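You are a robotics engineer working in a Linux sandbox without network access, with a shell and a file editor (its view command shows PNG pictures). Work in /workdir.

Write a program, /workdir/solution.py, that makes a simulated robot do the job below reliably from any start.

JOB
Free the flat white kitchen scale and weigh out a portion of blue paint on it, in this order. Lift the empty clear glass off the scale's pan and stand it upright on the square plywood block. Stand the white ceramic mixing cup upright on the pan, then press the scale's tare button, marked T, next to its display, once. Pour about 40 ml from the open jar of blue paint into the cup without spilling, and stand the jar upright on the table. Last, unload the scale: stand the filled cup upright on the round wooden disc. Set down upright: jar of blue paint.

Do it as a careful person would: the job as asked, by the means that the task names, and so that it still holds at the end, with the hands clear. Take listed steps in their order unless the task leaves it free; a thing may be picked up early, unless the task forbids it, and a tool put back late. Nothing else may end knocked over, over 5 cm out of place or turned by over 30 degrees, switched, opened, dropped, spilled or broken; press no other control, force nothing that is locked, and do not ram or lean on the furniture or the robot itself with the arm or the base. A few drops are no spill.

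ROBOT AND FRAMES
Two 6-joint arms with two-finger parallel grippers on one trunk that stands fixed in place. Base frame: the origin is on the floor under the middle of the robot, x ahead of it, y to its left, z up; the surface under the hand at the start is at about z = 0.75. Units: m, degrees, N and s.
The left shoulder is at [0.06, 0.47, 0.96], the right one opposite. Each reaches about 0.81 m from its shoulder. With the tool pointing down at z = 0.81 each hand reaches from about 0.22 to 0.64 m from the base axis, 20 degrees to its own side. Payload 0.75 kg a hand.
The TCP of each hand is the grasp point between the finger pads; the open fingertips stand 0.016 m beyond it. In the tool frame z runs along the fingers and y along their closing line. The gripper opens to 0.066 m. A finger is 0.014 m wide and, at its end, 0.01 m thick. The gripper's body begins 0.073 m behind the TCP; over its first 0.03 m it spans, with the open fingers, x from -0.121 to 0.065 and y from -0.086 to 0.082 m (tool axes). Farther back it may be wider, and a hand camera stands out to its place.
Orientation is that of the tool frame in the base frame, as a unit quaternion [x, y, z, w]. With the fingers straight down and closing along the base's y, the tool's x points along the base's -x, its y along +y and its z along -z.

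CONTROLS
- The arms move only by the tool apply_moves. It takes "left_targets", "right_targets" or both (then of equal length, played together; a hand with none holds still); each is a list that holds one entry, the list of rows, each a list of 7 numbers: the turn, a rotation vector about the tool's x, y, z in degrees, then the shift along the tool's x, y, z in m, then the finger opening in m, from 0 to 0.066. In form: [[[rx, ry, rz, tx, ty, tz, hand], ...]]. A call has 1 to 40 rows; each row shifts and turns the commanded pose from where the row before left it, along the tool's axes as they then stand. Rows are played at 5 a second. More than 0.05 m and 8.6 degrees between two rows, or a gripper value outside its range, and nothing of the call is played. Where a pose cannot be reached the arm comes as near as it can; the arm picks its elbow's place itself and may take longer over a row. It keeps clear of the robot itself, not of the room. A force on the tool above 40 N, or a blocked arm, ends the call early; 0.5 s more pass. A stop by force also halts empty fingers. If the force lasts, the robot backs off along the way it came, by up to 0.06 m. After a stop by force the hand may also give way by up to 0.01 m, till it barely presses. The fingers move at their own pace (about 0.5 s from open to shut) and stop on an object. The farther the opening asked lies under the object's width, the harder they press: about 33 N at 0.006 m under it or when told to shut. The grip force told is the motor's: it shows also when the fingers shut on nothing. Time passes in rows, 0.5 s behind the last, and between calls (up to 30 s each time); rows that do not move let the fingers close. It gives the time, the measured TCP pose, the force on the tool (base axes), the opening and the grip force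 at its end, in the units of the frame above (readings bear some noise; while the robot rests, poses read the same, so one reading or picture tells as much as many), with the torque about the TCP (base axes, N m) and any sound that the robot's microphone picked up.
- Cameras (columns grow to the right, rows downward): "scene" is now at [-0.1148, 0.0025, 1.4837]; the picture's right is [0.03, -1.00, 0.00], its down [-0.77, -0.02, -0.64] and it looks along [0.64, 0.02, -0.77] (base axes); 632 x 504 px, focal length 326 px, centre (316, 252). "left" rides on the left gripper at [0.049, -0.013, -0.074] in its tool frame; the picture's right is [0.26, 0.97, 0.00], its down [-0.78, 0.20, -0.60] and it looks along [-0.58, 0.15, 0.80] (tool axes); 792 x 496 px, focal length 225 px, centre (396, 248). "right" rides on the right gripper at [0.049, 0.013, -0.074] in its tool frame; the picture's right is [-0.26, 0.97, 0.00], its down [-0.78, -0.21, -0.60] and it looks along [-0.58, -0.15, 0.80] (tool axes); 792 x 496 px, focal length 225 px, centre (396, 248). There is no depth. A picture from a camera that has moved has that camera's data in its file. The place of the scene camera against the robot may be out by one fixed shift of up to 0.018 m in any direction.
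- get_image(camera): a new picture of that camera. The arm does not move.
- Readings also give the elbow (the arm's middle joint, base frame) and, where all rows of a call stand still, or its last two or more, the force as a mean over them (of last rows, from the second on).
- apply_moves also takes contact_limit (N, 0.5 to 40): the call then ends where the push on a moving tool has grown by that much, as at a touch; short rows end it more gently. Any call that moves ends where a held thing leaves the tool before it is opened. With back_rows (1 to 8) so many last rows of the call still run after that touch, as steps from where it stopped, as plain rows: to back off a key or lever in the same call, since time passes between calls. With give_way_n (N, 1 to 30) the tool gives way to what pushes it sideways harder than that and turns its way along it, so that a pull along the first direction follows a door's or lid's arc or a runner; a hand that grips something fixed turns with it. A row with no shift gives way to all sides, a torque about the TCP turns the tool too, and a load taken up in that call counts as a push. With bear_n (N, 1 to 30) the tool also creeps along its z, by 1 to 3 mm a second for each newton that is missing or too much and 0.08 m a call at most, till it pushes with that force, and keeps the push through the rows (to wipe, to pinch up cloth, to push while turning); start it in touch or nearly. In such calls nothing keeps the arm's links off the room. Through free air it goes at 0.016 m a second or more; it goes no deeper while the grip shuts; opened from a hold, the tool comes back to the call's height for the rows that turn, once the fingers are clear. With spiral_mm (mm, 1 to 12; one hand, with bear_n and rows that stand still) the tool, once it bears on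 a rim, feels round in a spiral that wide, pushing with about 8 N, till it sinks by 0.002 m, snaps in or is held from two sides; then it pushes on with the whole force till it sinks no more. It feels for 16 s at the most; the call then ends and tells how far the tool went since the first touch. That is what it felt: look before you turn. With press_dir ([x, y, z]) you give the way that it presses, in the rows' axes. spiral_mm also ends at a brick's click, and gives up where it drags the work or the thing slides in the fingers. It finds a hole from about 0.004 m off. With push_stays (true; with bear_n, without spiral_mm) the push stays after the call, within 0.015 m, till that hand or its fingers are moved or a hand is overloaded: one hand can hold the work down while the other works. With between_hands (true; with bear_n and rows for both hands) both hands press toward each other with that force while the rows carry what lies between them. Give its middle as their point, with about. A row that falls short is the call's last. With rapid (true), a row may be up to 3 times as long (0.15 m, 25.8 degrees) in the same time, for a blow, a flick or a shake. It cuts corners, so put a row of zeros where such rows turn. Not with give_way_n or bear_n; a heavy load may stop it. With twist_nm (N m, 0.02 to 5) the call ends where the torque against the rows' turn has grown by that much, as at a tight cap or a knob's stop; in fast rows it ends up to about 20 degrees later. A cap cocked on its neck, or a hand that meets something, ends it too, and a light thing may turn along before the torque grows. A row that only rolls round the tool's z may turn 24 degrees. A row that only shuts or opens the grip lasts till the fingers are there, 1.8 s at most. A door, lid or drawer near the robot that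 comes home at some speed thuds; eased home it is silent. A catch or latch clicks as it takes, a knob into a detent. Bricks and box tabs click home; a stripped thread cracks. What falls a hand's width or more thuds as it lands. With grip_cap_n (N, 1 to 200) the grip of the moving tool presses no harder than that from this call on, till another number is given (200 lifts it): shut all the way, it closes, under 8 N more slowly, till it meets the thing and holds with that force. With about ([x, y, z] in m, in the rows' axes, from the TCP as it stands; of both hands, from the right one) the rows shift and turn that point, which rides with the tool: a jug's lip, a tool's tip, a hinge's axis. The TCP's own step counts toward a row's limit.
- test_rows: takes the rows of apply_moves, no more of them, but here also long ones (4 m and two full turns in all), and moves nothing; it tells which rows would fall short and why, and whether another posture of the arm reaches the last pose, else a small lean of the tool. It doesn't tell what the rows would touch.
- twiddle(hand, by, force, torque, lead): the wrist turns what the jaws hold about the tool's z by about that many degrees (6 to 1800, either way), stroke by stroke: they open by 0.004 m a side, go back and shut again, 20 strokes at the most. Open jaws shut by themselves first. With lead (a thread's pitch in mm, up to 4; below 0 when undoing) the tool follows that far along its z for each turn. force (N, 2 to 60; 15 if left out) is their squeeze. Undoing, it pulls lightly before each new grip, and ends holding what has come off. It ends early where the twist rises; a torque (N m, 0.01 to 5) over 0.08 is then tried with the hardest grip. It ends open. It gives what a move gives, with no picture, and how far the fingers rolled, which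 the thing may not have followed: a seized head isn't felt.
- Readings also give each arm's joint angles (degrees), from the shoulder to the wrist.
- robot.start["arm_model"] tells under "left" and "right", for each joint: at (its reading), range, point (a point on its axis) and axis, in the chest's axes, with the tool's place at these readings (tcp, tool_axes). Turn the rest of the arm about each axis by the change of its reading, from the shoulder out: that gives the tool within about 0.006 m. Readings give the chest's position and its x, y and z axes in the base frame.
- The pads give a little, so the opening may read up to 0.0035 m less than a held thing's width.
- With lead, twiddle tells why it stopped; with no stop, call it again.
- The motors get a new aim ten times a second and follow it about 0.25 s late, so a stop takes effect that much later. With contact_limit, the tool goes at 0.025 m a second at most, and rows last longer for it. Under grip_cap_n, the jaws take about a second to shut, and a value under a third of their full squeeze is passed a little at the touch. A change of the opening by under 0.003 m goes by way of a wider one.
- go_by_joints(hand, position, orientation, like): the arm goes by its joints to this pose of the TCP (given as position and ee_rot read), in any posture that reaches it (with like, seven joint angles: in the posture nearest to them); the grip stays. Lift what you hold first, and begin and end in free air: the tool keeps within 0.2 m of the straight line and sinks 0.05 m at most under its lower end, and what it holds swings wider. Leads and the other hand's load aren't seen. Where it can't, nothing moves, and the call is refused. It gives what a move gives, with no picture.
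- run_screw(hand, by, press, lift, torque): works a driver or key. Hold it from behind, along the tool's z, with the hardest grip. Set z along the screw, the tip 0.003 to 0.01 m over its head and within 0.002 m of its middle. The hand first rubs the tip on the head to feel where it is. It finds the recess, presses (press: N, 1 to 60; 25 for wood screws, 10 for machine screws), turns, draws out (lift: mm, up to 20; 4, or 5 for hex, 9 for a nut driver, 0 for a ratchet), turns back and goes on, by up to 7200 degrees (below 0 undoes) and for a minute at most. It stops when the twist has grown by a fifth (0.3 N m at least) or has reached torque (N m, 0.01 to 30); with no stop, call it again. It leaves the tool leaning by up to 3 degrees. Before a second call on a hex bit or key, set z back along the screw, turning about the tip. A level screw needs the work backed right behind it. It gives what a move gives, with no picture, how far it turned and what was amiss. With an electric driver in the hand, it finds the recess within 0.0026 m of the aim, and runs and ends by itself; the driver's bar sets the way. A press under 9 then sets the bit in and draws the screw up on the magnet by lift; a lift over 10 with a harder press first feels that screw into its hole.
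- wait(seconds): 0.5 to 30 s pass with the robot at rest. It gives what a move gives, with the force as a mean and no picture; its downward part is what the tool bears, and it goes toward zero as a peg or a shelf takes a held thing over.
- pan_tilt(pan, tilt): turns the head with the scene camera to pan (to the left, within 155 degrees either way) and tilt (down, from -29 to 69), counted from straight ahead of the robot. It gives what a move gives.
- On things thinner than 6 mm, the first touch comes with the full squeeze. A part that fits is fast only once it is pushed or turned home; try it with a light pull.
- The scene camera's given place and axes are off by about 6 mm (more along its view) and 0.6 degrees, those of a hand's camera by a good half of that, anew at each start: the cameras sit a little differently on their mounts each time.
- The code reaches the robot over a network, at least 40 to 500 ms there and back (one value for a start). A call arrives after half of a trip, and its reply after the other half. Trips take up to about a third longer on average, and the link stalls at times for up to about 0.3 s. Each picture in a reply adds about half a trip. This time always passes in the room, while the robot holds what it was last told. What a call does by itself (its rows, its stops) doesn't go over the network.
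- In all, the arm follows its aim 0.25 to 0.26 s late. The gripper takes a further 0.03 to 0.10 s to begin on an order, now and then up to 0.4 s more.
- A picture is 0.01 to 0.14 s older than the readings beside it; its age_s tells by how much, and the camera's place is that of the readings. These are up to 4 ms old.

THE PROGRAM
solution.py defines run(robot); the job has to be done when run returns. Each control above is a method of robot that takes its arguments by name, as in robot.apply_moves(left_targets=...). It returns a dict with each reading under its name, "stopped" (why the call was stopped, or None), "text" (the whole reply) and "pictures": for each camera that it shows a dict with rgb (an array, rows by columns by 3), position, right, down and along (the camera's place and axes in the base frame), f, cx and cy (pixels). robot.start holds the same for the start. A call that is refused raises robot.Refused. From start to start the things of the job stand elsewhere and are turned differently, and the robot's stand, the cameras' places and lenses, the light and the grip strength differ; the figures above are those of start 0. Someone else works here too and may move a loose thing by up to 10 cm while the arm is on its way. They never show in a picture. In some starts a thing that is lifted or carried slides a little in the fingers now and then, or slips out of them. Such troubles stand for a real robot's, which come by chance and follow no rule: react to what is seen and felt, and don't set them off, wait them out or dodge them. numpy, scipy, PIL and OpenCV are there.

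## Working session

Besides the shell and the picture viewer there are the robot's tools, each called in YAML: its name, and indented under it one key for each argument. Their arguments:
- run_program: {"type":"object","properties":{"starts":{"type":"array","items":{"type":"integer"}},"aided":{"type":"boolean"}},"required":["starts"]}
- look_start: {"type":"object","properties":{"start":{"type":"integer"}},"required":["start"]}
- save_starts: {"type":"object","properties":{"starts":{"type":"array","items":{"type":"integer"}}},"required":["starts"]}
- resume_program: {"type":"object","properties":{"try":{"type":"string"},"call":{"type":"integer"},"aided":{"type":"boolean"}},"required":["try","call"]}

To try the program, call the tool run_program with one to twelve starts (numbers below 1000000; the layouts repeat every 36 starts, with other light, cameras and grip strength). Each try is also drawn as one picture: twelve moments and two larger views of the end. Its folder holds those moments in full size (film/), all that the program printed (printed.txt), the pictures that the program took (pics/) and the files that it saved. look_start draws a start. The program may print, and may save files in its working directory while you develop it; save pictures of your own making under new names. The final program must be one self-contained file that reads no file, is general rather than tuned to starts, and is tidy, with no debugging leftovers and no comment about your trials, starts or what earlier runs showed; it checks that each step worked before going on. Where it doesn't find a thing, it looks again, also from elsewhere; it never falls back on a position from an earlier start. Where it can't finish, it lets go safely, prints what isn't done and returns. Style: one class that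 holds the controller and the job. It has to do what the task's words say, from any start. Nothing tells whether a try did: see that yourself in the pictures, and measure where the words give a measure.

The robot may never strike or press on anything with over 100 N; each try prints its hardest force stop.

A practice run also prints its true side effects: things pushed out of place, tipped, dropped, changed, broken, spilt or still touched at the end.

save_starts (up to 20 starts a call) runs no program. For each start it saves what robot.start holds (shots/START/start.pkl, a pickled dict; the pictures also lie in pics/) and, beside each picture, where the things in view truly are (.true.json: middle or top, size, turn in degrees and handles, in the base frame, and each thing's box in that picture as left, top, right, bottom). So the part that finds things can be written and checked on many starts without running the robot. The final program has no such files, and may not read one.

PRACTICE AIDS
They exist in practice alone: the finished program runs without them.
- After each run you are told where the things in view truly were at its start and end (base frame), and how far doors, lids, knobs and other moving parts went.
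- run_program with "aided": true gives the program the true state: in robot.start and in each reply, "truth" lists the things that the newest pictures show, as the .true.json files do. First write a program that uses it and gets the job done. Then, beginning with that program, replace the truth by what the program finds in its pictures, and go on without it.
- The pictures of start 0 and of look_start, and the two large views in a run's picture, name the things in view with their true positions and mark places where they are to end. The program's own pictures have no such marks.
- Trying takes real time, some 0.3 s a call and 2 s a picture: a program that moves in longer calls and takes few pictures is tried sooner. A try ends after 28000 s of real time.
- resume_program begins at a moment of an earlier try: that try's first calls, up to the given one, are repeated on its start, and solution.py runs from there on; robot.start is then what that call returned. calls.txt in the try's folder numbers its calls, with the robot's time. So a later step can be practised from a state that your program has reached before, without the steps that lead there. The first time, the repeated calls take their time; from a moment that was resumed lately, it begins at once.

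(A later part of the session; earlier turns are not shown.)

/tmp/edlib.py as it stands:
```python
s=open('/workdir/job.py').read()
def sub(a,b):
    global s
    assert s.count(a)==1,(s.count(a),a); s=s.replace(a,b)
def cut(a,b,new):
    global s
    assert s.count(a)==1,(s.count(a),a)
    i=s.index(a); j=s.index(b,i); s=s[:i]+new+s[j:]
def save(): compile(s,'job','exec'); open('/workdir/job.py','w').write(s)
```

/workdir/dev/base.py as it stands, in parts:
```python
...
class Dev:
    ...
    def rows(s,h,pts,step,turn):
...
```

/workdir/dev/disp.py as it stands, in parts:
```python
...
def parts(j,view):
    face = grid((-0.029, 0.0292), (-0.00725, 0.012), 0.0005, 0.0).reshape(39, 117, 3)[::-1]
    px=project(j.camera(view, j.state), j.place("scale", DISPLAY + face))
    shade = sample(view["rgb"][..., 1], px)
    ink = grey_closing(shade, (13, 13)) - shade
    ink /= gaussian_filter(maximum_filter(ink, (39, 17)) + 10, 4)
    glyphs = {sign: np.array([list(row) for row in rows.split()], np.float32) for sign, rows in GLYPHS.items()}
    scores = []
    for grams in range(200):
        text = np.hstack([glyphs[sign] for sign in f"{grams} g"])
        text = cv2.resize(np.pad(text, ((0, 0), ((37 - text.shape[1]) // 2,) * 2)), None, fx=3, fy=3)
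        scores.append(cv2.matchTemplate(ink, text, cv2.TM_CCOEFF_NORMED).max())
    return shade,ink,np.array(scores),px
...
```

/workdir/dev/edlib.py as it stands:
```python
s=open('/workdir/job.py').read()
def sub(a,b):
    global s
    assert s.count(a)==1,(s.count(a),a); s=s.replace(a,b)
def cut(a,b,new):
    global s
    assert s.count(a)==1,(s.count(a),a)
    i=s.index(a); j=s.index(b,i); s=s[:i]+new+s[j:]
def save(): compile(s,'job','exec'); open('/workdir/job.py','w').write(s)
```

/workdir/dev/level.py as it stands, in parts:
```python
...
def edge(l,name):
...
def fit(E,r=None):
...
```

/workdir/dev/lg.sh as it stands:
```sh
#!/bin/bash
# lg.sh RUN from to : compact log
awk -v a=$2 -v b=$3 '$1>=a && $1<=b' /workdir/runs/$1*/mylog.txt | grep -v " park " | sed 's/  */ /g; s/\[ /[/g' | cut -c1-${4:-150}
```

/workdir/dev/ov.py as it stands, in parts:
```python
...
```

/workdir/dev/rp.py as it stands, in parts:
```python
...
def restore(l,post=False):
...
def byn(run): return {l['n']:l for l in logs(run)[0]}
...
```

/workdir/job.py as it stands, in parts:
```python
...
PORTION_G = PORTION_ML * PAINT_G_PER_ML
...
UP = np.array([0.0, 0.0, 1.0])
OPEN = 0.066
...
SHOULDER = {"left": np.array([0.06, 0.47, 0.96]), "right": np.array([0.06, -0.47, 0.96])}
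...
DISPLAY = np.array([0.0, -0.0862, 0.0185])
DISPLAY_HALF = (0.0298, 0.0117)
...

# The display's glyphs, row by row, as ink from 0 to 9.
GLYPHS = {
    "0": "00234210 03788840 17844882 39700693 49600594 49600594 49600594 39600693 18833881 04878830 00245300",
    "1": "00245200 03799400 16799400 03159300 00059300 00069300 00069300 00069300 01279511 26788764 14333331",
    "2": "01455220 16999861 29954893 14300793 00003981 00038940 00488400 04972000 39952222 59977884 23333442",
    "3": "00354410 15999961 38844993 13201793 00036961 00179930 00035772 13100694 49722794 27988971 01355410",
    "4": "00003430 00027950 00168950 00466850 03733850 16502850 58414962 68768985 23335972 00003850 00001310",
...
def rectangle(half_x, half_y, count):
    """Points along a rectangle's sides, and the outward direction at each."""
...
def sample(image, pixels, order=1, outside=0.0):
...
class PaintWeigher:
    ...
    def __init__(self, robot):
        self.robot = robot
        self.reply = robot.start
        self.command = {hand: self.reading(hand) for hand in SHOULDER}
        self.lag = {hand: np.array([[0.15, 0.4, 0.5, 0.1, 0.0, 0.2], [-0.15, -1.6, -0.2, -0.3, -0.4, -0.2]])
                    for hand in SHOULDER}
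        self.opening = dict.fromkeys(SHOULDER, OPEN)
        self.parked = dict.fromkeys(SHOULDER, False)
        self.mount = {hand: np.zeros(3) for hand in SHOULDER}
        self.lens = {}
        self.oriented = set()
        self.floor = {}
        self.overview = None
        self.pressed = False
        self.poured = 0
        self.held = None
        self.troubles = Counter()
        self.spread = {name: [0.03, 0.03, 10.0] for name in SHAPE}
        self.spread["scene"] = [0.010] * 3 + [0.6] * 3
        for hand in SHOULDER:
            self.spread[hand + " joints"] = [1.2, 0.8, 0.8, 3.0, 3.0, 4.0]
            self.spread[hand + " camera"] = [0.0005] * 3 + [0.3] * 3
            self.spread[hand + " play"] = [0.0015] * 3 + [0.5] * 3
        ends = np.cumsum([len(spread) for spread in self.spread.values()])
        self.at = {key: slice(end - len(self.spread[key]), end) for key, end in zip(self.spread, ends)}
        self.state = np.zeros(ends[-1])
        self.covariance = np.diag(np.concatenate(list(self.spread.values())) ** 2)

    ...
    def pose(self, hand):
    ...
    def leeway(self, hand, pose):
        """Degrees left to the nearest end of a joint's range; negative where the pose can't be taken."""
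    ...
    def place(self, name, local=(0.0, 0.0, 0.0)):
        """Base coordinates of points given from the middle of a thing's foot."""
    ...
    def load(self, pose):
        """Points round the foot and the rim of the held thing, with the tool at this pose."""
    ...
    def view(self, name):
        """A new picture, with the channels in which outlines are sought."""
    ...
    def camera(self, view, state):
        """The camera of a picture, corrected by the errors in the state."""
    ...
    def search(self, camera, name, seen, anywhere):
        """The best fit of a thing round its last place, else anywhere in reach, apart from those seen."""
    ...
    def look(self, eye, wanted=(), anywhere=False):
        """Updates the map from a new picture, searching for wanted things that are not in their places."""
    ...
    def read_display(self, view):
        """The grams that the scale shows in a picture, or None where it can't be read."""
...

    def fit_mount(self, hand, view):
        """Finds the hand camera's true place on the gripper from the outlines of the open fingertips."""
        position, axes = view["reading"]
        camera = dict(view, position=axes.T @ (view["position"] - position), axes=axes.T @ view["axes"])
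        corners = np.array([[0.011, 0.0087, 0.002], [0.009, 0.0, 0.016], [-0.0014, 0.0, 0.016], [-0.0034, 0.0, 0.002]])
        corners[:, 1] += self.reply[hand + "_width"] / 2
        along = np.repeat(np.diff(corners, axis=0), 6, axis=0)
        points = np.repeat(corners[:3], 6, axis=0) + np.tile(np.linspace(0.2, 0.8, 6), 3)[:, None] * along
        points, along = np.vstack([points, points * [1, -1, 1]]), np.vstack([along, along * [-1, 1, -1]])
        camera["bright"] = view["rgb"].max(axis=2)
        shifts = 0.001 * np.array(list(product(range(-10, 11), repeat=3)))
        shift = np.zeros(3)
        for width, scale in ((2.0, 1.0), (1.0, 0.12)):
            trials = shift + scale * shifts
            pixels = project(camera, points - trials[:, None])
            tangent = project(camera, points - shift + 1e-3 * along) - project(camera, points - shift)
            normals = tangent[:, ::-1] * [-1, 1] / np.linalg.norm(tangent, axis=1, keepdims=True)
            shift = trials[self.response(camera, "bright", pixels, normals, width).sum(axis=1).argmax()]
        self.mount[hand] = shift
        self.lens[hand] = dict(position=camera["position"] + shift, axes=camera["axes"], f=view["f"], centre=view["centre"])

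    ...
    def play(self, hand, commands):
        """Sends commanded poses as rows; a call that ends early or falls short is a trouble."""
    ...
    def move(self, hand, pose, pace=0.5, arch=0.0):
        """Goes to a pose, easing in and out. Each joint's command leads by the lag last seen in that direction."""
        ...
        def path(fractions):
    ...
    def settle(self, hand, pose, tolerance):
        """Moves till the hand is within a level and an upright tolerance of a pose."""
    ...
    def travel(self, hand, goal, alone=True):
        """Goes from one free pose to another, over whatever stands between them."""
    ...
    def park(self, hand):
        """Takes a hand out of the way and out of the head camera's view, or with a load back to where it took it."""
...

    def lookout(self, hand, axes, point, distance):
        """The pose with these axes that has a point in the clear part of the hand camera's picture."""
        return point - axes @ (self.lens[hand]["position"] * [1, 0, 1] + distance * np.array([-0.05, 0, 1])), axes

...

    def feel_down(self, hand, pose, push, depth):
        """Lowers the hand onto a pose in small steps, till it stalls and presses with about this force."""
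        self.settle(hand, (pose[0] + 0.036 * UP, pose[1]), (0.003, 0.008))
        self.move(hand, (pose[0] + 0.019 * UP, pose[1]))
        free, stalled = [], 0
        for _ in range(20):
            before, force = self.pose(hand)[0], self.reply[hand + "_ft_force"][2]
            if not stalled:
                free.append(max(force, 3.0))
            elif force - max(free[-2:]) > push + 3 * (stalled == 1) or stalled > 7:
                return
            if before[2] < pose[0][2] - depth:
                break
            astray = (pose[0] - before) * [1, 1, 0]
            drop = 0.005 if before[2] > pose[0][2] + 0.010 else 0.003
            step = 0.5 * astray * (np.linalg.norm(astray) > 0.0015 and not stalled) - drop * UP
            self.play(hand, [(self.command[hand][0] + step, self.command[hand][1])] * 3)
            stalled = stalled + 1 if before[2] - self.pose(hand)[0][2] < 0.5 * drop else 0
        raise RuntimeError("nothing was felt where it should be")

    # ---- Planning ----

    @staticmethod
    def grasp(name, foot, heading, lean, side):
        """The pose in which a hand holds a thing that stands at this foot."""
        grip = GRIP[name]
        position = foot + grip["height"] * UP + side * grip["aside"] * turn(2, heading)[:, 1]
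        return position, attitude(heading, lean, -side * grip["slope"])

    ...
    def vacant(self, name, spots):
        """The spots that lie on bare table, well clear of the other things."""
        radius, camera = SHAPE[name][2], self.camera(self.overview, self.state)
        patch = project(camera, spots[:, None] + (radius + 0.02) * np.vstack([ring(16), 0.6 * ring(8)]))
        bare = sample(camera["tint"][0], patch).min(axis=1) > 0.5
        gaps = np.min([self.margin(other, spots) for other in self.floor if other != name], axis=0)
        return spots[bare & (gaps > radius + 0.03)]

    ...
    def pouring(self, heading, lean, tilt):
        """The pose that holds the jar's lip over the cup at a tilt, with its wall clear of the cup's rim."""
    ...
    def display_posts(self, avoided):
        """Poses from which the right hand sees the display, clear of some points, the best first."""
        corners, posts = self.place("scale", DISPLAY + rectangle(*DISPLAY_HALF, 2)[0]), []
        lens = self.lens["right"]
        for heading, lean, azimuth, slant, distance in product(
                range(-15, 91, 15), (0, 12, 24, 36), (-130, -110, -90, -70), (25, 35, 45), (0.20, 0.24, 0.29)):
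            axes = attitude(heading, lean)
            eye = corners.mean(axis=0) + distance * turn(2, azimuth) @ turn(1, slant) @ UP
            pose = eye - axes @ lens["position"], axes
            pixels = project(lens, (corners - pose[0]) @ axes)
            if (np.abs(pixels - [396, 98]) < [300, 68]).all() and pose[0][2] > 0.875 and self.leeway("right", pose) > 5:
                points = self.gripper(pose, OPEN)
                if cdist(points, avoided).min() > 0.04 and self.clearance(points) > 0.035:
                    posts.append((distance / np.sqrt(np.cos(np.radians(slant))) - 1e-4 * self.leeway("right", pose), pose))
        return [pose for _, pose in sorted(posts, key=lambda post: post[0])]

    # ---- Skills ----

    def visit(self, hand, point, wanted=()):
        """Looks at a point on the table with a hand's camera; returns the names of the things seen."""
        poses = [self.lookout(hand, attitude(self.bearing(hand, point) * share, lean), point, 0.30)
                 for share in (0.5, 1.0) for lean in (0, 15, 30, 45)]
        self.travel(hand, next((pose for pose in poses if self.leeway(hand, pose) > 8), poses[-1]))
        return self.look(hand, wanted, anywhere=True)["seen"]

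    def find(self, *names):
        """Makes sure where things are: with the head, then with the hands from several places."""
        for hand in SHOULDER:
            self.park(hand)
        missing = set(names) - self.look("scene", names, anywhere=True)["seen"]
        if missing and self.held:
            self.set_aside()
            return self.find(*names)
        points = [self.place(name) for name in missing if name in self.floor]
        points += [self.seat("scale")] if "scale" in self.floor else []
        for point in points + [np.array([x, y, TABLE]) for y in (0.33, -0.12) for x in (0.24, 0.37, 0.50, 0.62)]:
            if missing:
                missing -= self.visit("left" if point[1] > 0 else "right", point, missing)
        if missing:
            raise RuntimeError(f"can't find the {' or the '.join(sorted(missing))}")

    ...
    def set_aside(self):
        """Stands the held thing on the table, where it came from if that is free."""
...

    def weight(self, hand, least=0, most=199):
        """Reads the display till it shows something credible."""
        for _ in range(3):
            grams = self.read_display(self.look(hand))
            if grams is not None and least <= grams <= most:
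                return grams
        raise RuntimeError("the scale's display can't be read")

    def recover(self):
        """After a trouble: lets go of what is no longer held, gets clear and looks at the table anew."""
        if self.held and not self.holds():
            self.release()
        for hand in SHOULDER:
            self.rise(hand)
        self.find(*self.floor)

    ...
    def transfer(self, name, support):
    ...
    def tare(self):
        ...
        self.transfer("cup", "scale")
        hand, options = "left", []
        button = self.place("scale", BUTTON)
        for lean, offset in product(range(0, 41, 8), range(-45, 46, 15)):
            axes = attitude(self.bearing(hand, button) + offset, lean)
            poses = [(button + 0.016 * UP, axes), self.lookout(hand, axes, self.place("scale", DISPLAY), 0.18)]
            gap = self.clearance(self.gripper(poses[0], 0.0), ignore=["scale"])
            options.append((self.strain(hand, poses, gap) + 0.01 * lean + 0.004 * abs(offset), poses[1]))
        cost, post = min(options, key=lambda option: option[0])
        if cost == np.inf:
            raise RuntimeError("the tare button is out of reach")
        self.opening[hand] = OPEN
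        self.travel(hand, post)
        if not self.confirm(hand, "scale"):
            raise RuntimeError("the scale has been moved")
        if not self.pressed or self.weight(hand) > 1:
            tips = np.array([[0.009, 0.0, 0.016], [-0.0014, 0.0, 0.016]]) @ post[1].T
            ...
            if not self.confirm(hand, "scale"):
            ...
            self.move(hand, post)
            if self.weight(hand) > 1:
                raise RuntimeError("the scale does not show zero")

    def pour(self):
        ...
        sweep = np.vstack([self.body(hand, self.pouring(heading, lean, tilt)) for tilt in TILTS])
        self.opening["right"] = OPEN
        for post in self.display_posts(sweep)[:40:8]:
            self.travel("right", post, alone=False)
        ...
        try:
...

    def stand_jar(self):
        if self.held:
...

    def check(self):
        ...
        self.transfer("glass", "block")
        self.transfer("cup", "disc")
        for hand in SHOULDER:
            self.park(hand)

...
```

```bash
cd /workdir/dev; cat > dens.py <<'EOF'
from level import *
for run in sys.argv[1:]:
    L=byn(run); A=[l for l in L.values() if l['eye']=='left' and 'jar' in l['seen'] and 'jar' in l['wanted']]
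    g=max(l['snap']['poured'] for l in L.values()); out=[]
    for after in (0,1):
        E=[edge(l,'jar') for l in A if (l['snap']['poured']>0)==after]
        try: out.append((fit(E,0.0261)[0][0],fit(E)[0]))
        except Exception as e: out.append((np.nan,0))
    ml=(out[0][0]-out[1][0])*np.pi*26.1**2/1000
    try: cup=fit([edge(l,'cup') for l in L.values() if l['eye']=='left' and 'cup' in l['seen'] and 'cup' in l['wanted'] and l['snap']['poured']>0])
    except Exception: cup=''
    print(run,g,out,'ml %.1f rho %.2f'%(ml,g/ml),'cup',cup)
EOF
OMP_NUM_THREADS=1 python dens.py 015_start1/ 015_start2/ 015_start3 015_start6 015_start7 015_start9 015_start10 015_start17 015_start26 2>&1 | sed 's/np.float64//g; s/array//g' | tail -12
```

```text
Traceback (most recent call last):
  File "/workdir/dev/dens.py", line 3, in <module>
    L=byn(run); A=[l for l in L.values() if l['eye']=='left' and 'jar' in l['seen'] and 'jar' in l['wanted']]
  File "/workdir/dev/rp.py", line 12, in byn
    def byn(run): return {l['n']:l for l in logs(run)[0]}
                                            ~~~~^^^^^
  File "/workdir/dev/rp.py", line 6, in logs
    def logs(run): return pickle.load(open(glob.glob(f'/workdir/runs/{run}*')[0]+'/log.pkl','rb'))
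                                      ~~~~^^^^^^^^^^^^^^^^^^^^^^^^^^^^^^^^^^^^^^^^^^^^^^^^^^^^^^^
FileNotFoundError: [Errno 2] No such file or directory: '/workdir/runs/015_start1/film/log.pkl'
```

```bash
cd /workdir/dev; sed -i "s#glob.glob(f'/workdir/runs/{run}\*')\[0\]#sorted(glob.glob(f'/workdir/runs/{run}*'))[0]#" rp.py; sed -i 's#/workdir/runs/$1\*/mylog.txt#$(ls -d /workdir/runs/$1* | head -1)/mylog.txt#' lg.sh; OMP_NUM_THREADS=1 python dens.py 015_start1 015_start2 015_start3 015_start6 015_start7 015_start9 015_start10 015_start17 015_start26 2>&1 | sed 's/np.float64//g; s/array//g' | tail -12
```

```text
  return _methods._mean(a, axis=axis, dtype=dtype,
numpy/_core/_methods.py:144: RuntimeWarning: invalid value encountered in scalar divide
  ret = ret.dtype.type(ret / rcount)
015_start1 55 [((75.2), ([38.6, 25.6])), ((30.0), ([30., 25.]))] ml 96.7 rho 0.57 cup (([26. , 29.1]), (0.27))
015_start2 54 [((69.1), ([37.8, 26.6])), ((30.0), ([30., 25.]))] ml 83.7 rho 0.65 cup (([26.8, 28.7]), (0.23))
015_start3 56 [((66.2), ([36.2, 28.9])), ((30.0), ([30., 25.]))] ml 77.5 rho 0.72 cup (([27.7, 29. ]), (0.43))
015_start6 53 [((75.0), ([38.2, 26.1])), ((30.0), ([30., 25.]))] ml 96.3 rho 0.55 cup (([25.3, 28.9]), (0.52))
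015_start7 53 [((68.8), ([38.1, 26.4])), ((19.2), ([18.7, 26.6]))] ml 106.1 rho 0.50 cup (([25.8, 28.8]), (0.26))
015_start9 54 [((38.1), ([38.7, 25.6])), ((17.6), ([21., 24.]))] ml 43.9 rho 1.23 cup (([23.9, 29.6]), (0.51))
015_start10 54 [((75.1), ([38.6, 25.4])), ((30.0), ([30., 25.]))] ml 96.5 rho 0.56 cup (([26.5, 29. ]), (0.47))
015_start17 54 [((76.5), ([37. , 27.6])), ((30.0), ([30., 25.]))] ml 99.5 rho 0.54 cup (([25.6, 29.1]), (0.32))
015_start26 53 [((68.2), ([38.1, 25.7])), ((30.0), ([30., 25.]))] ml 81.8 rho 0.65 cup (([26.5, 28.8]), (0.45))
```

```bash
cd /workdir/dev; cat > /tmp/c.py <<'EOF'
import sys; sys.path[:0]=['/workdir/dev']
from disp import *
import re,os
D=[]
for d in sorted(glob.glob('/workdir/runs/01[25]_*')):
    run=os.path.basename(d); L=byn(run)
    for m in re.finditer(r'^ *(\d+) +\d+ +DISPLAY (\w+)',open(d+'/mylog.txt').read(),re.M):
        n=int(m[1]); j=restore(L[n],True); v=j.view(L[n]['eye']); sh,ink,sc,px=parts(j,v); D.append((run,n,m[2],sh,'scale' in L[n]['seen']))
pickle.dump(D,open('/tmp/disp.pkl','wb'))
EOF
OMP_NUM_THREADS=1 python /tmp/c.py; cat > /tmp/d.py <<'EOF'
import sys,pickle; sys.path[:0]=['/workdir']
from job import *
D=pickle.load(open('/tmp/disp.pkl','rb')); glyphs = {sign: np.array([list(row) for row in rows.split()], np.float32) for sign, rows in GLYPHS.items()}
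R=[]
for run,n,was,shade,seen in D:
    ink = grey_closing(shade, (13, 13)) - shade
    ink /= gaussian_filter(maximum_filter(ink, (39, 17)) + 10, 4)
    sc=[]
    for grams in range(200):
        text = np.hstack([glyphs[sign] for sign in f"{grams} "])
        text = cv2.resize(np.pad(text, ((0, 0), ((28 - text.shape[1]) // 2,0))), None, fx=3, fy=3)
        sc.append(cv2.matchTemplate(ink[:,:text.shape[1]+9], text, cv2.TM_CCOEFF_NORMED).max())
    sc=np.array(sc); o=np.argsort(-sc); R.append((sc[o[0]],sc[o[0]]-sc[o[1]]))
    if str(o[0])!=was or sc[o[0]]<0.88 or R[-1][1]<0.03: print(run,n,was,seen,o[:2],sc[o[:2]].round(2))
print(len(R),np.percentile(R,[0,5,50],axis=0).round(2))
EOF
python /tmp/d.py
```

```text
015_start5 117 None True [31 81] [0.96 0.89]
015_start5 120 None True [38 36] [0.96 0.91]
015_start5 121 None True [41 43] [0.96 0.79]
015_start5 122 None True [43 48] [0.96 0.89]
015_start9 98 None False [67 47] [0.29 0.28]
198 [[0.29 0.01]
 [0.94 0.05]
 [0.96 0.09]]
```

```bash
cd /workdir; cat > /tmp/e.py <<'EOF'
exec(open('/workdir/dev/edlib.py').read())
import re
s=re.sub(r'    "g": "[0-9 ]+",\n','',s)
sub("# The display's glyphs, row","# The display's digits, row")
cut("""            text = np.hstack([glyphs[sign] for sign in f"{grams} g"])""","""    def fit_mount""",
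"""            text = np.hstack([glyphs[sign] for sign in f"{grams} "])
            text = cv2.resize(np.pad(text, ((0, 0), ((28 - text.shape[1]) // 2, 0))), None, fx=3, fy=3)
            scores.append(cv2.matchTemplate(ink[:, :text.shape[1] + 9], text, cv2.TM_CCOEFF_NORMED).max())
        second, first = np.sort(scores)[-2:]
        return int(np.argmax(scores)) if first > 0.82 and first - second > 0.015 else None

""")
cut("""    def feel_down(""","""    # ---- Planning""",
'''    def feel_down(self, hand, pose, push, depth):
        """Lowers the hand onto a pose in small steps, till it stalls and presses with about this force.

        The force counts from what friction alone showed while the hand still ran freely.
        """
        self.settle(hand, (pose[0] + 0.036 * UP, pose[1]), (0.003, 0.008))
        self.move(hand, (pose[0] + 0.019 * UP, pose[1]))
        free, stalled = [6.0], 0
        for _ in range(32):
            before, force = self.pose(hand)[0], self.reply[hand + "_ft_force"][2]
            height = before[2] - pose[0][2]
            if not stalled:
                free.append(force if force > 2.5 else 6.0)
            elif force - max(free[-2:]) > push + 3 * (stalled == 1) + 4 * (height > 0.009):
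                return
            if height < -depth:
                break
            astray = (pose[0] - before) * [1, 1, 0]
            drop = 0.005 if height > 0.010 or force < 0 else 0.003
            step = 0.5 * astray * (np.linalg.norm(astray) > 0.0015 and not stalled) - drop * UP
            self.play(hand, [(self.command[hand][0] + step, self.command[hand][1])] * 3)
            stalled = stalled + 1 if before[2] - self.pose(hand)[0][2] < 0.5 * drop else 0
        raise RuntimeError("nothing was felt where it should be")

''')
sub('''        """Poses from which the right hand sees the display, clear of some points, the best first."""
        corners, posts = self.place("scale", DISPLAY + rectangle(*DISPLAY_HALF, 2)[0]), []''',
'''        """Poses from which the right hand sees the display from different sides, clear of some points, the best first."""
        corners, posts = self.place("scale", DISPLAY + rectangle(*DISPLAY_HALF, 2)[0]), {}''')
cut("""                    posts.append((distance""","""    # ---- Skills""",
"""                    cost = distance / np.sqrt(np.cos(np.radians(slant))) - 1e-4 * self.leeway("right", pose)
                    if cost < posts.get((azimuth, slant), (np.inf,))[0]:
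                        posts[azimuth, slant] = cost, pose
        return [pose for _, pose in sorted(posts.values(), key=lambda post: post[0])]

""")
sub("""        for hand in SHOULDER:
            self.park(hand)
        missing""","""        self.clear_away()
        missing""")
sub("""    def lookout(self""","""    def clear_away(self):
        \"\"\"Parks both hands; the right one first, as it may stand in the left one's way.\"\"\"
        self.park("right")
        self.park("left")

    def lookout(self""")
sub("""        self.transfer("cup", "disc")
        for hand in SHOULDER:
            self.park(hand)""","""        self.transfer("cup", "disc")
        self.clear_away()""")
sub("""            self.set_aside()
        for hand in SHOULDER:
            self.park(hand)""","""            self.set_aside()
        self.clear_away()""")
cut("""    def weight(self""","""    def recover""",
'''    def weight(self, hand, posts, least=0, most=199):
        """Reads the display; where glare or the like hides it, the hand goes on to other posts."""
        for post in [None, None, *posts[1:8], *posts[:1]]:
            if post:
                self.travel(hand, post, alone=False)
            grams = self.read_display(self.look(hand))
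            if grams is not None and least <= grams <= most:
                return grams
        raise RuntimeError("the scale's display can't be read")

''')
sub("""        cost, post = min(options, key=lambda option: option[0])
        if cost == np.inf:
            raise RuntimeError("the tare button is out of reach")
        self.opening[hand] = OPEN
""","""        posts = [post for cost, post in sorted(options, key=lambda option: option[0]) if cost < np.inf][::4]
        if not posts:
            raise RuntimeError("the tare button is out of reach")
        post, self.opening[hand] = posts[0], OPEN
""")
sub("if not self.pressed or self.weight(hand) > 1:","if not self.pressed or self.weight(hand, posts) > 1:")
sub("            if self.weight(hand) > 1:","            if self.weight(hand, posts) > 1:")
cut("""        self.opening["right"] = OPEN
        for post in""","""    def stand_jar""",
'''        posts, self.opening["right"], tilt = self.display_posts(sweep), OPEN, 0.0
        if not posts:
            raise RuntimeError("the display can't be watched")
        self.travel("right", posts[0], alone=False)
        self.poured = self.weight("right", posts, self.poured - 3, self.poured + 25)
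        try:
            while self.poured < PORTION_G - 4.5:
                tilt += 20.0 if tilt < 30 else np.clip((PORTION_G - self.poured - 3) / 8, 0.7, 3.0)
                if tilt > 95:
                    raise RuntimeError("the jar is empty")
                self.move(hand, self.pouring(heading, lean, tilt), 0.6)
                if tilt > 30:
                    self.poured = self.weight("right", posts, self.poured - 1, self.poured + 25)
        finally:
            for back in np.linspace(tilt, 0, 4)[1:]:
                position, axes = self.pouring(heading, lean, back)
                self.move(hand, (position + 0.015 * UP, axes), 0.8)
        self.poured = self.weight("right", posts, self.poured - 1, self.poured + 25)
        if self.poured < PORTION_G - 5:
            raise RuntimeError("the portion is short")

''')
save()
EOF
python /tmp/e.py; cd dev; OMP_NUM_THREADS=1 python rp.py 015_start9 "[98,100,162,176]" 2 700
```

```text
(no output)
```

View /tmp/m.png

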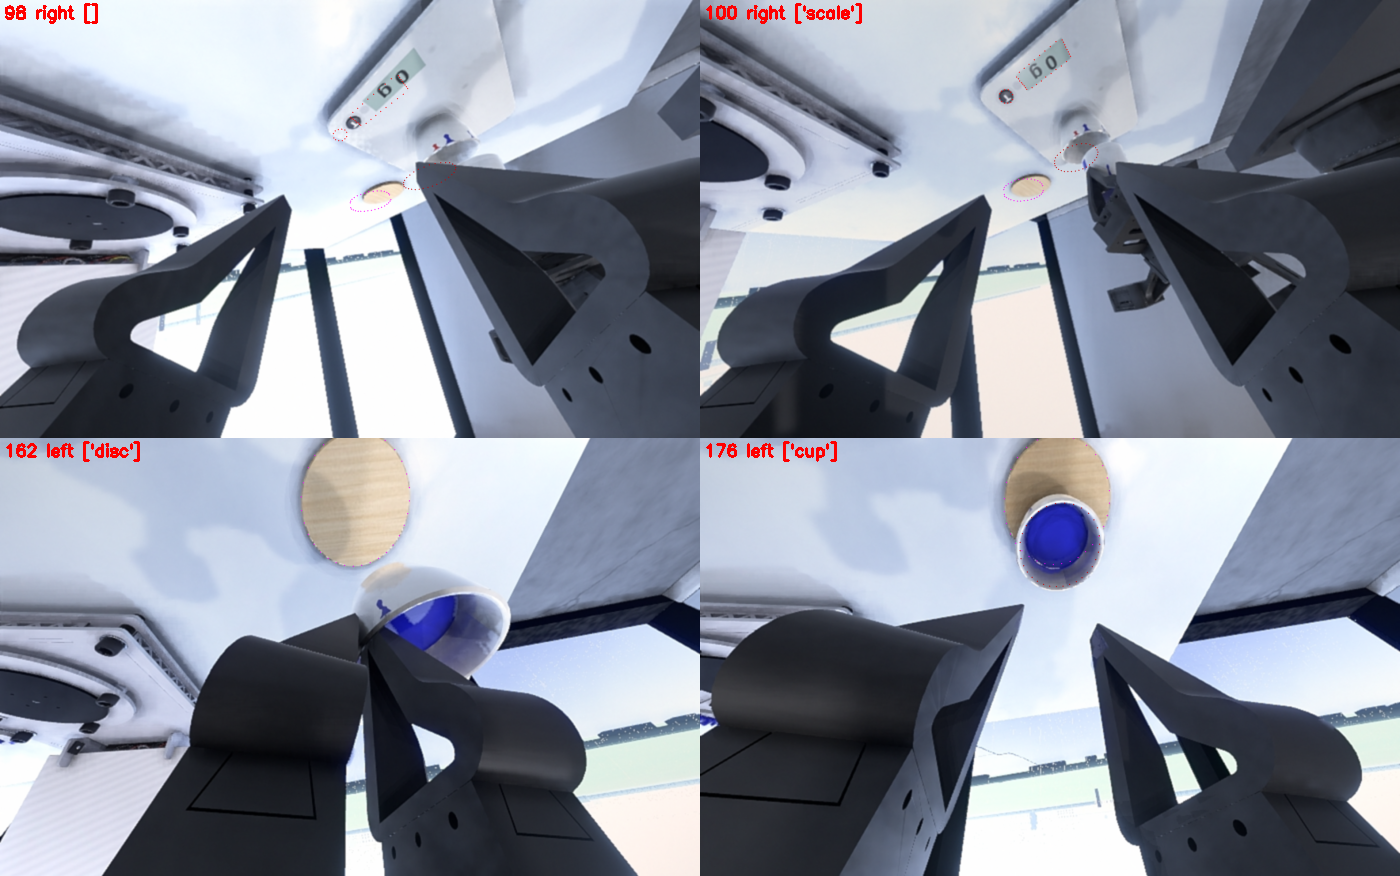

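```bash
cd /workdir; cat > /tmp/e.py <<'EOF'
exec(open('/workdir/dev/edlib.py').read())
sub("""                return grams
        raise""","""                return grams
            self.oriented.discard(hand)
        raise""")
sub("""        bare = sample(camera["tint"][0], patch).min(axis=1) > 0.5
""","""        bare = (sample(camera["tint"][0], patch).min(axis=1) > 0.5) & (sample(camera["rough"], patch, 0).mean(axis=1) < 0.1)
""")
save()
EOF
python /tmp/e.py; cat > dev/summ.py <<'EOF'
# summ.py RUNPREFIX : per try, held-thing offsets (z range, xy max, tilt), true moves, troubles
import sys,re,glob,numpy as np
for d in sorted(glob.glob(f'/workdir/runs/{sys.argv[1]}*'),key=lambda d:int(d.split('start')[1])):
    out=[]; cur=[]
    def flush():
        if cur:
            A=np.array([c[2] for c in cur]); T=[c[3] for c in cur]; jump=np.abs(np.diff(A,axis=0)).max() if len(A)>1 else 0
            out.append(f"{cur[0][1][0]}{cur[0][0]} z{A[:,2].min():.0f}..{A[:,2].max():.0f} xy{np.hypot(A[:,0],A[:,1]).max():.0f} j{jump:.0f} t{T[0]}-{T[-1]}"); cur.clear()
    for l in open(d+'/mylog.txt'):
        m=re.search(r'^ *(\d+).* (\w+) off \[([^\]]*)\] tilt (\d+)',l)
        if m: cur.append((m[1],m[2],[float(x) for x in m[3].split()],int(m[4])))
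        if ' release' in l: flush()
        m=re.search(r'^ *(\d+).*TRUE (\w+) moved \[([^\]]*)\] tilt (\d+)',l)
        if m and (max(abs(float(x)) for x in m[3].split())>5 or int(m[4])>3): out.append(f"!{m[1]}{m[2]}{[int(float(x)) for x in m[3].split()]}t{m[4]}")
        m=re.search(r'^ *(\d+) +\d+ {1,2}(RAISE.*|recover)',l)
        if m: out.append('#'+m[1]+m[2][:30])
    print(d.split('start')[1],'|'.join(out))
EOF
python dev/summ.py 015; cd dev; OMP_NUM_THREADS=1 python t_plan.py "[4,6,15,17,19,20,25,27,30,33]" | sed 's/20:[^|]*|//'
```

```text
1 g20 z-2..-0 xy4 j2 t1-1|c43 z-2..-2 xy4 j2 t4-3|j84 z-5..4 xy8 j3 t1-1|c147 z-2..-1 xy2 j1 t2-2
2 g20 z-4..0 xy4 j3 t1-2|c44 z-2..-0 xy3 j1 t3-3|j85 z-7..4 xy9 j4 t1-1|c147 z-1..-0 xy3 j1 t3-3
3 g29 z0..1 xy9 j3 t2-0|c56 z-3..-1 xy7 j2 t3-3|j97 z-4..1 xy9 j3 t1-1|c160 z-2..-1 xy4 j1 t3-3
5 g20 z0..4 xy5 j2 t0-3|!38cup[-54, 36, 0]t0|c49 z-2..-1 xy6 j2 t3-2|#125recover|#127recover|#128recover|#129recover|#130recover|#131recover|#132recover
6 g20 z-2..-0 xy3 j2 t0-1|g44 z-1..0 xy7 j3 t1-2|c70 z-1..-0 xy3 j1 t3-2|j113 z-4..4 xy3 j2 t1-2|c175 z-2..-1 xy4 j1 t3-3
7 g20 z-6..-1 xy7 j5 t1-0|c44 z-2..-1 xy9 j1 t3-2|j88 z-1..6 xy12 j3 t1-0|c150 z-2..-0 xy6 j2 t4-3
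9 g20 z-0..2 xy21 j8 t1-2|c48 z-4..-2 xy12 j5 t3-2|j92 z-4..2 xy12 j4 t1-0|c159 z-2..-1 xy12 j3 t5-7|!173cup[1, -2, -16]t0
10 g21 z-2..1 xy6 j3 t1-0|c48 z-2..-0 xy9 j4 t4-2|j91 z0..2 xy9 j2 t1-1|c154 z-5..-3 xy4 j2 t4-3
17 g20 z0..1 xy7 j1 t1-0|c44 z-1..0 xy7 j1 t3-3|j88 z0..2 xy8 j1 t1-0|j113 z-0..3 xy10 j2 t1-2|c178 z-2..0 xy9 j2 t4-4
26 g20 z-0..1 xy4 j2 t1-0|c45 z-2..-1 xy5 j3 t4-4|j86 z-1..3 xy3 j2 t1-0|c149 z-3..-1 xy7 j3 t4-3
4 g: l10(0,0.8) r0(0,0.5)[0.7] | c: l0+(0,0.2)[0.5] | j: l45(24,0.8) |  c: l0+(0,0.5)[0.6] 8s
6 g: l10(0,0.8) r0(0,0.4)[0.7] | c: l0+(0,0.2)[0.5] | j: l45(24,1.1) |  c: l10+(0,0.6)[0.6] 7s
15 g: r45(0,1.2)[1.3] | c: l0+(0,0.3)[0.6] | j: r10(0,0.4) l45(24,0.9) |  c: l10+(0,0.6)[0.6] 6s
17 g: l20(0,0.9)[1.1] | c: l0+(0,0.3)[0.5] | j: r0(0,0.4) l45(-24,1.3) |  c: l10+(0,0.5)[0.6] 3s
19 g: l30(-36,1.1)[1.0] | c: l0+(0,0.2)[0.6] | j: r0(0,0.5) l45(-24,1.4) |  c: l20-(0,0.6)[0.8] 4s
20 g: l10(0,0.8) r0(0,0.5)[0.7] | c: l0+(0,0.3)[0.5] | j: l38(24,0.8) |  c: l0-(0,0.5)[0.5] 6s
25 g: l10(0,0.8) r0(0,0.4)[0.8] | c: l0+(0,0.2)[0.5] | j: l45(-36,1.2) |  c: l10-(0,0.6)[0.6] 5s
27 g: l10(0,0.8) r0(-12,0.6)[0.7] | c: l0+(0,0.3)[0.5] | j: l45(24,1.1) |  c: l10-(0,0.6)[0.6] 6s
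30 g: l10(0,0.8) r0(0,0.5)[0.7] | c: l0+(0,0.4)[0.5] | j: l20(60,0.8) |  c: l10-(0,0.6)[0.7] 6s
33 g: l38(-36,1.1)[1.2] | c: l0+(0,0.2)[0.6] | j: r10(0,0.4) l45(24,1.0) |  c: l10-(0,0.6)[0.6] 5s
```

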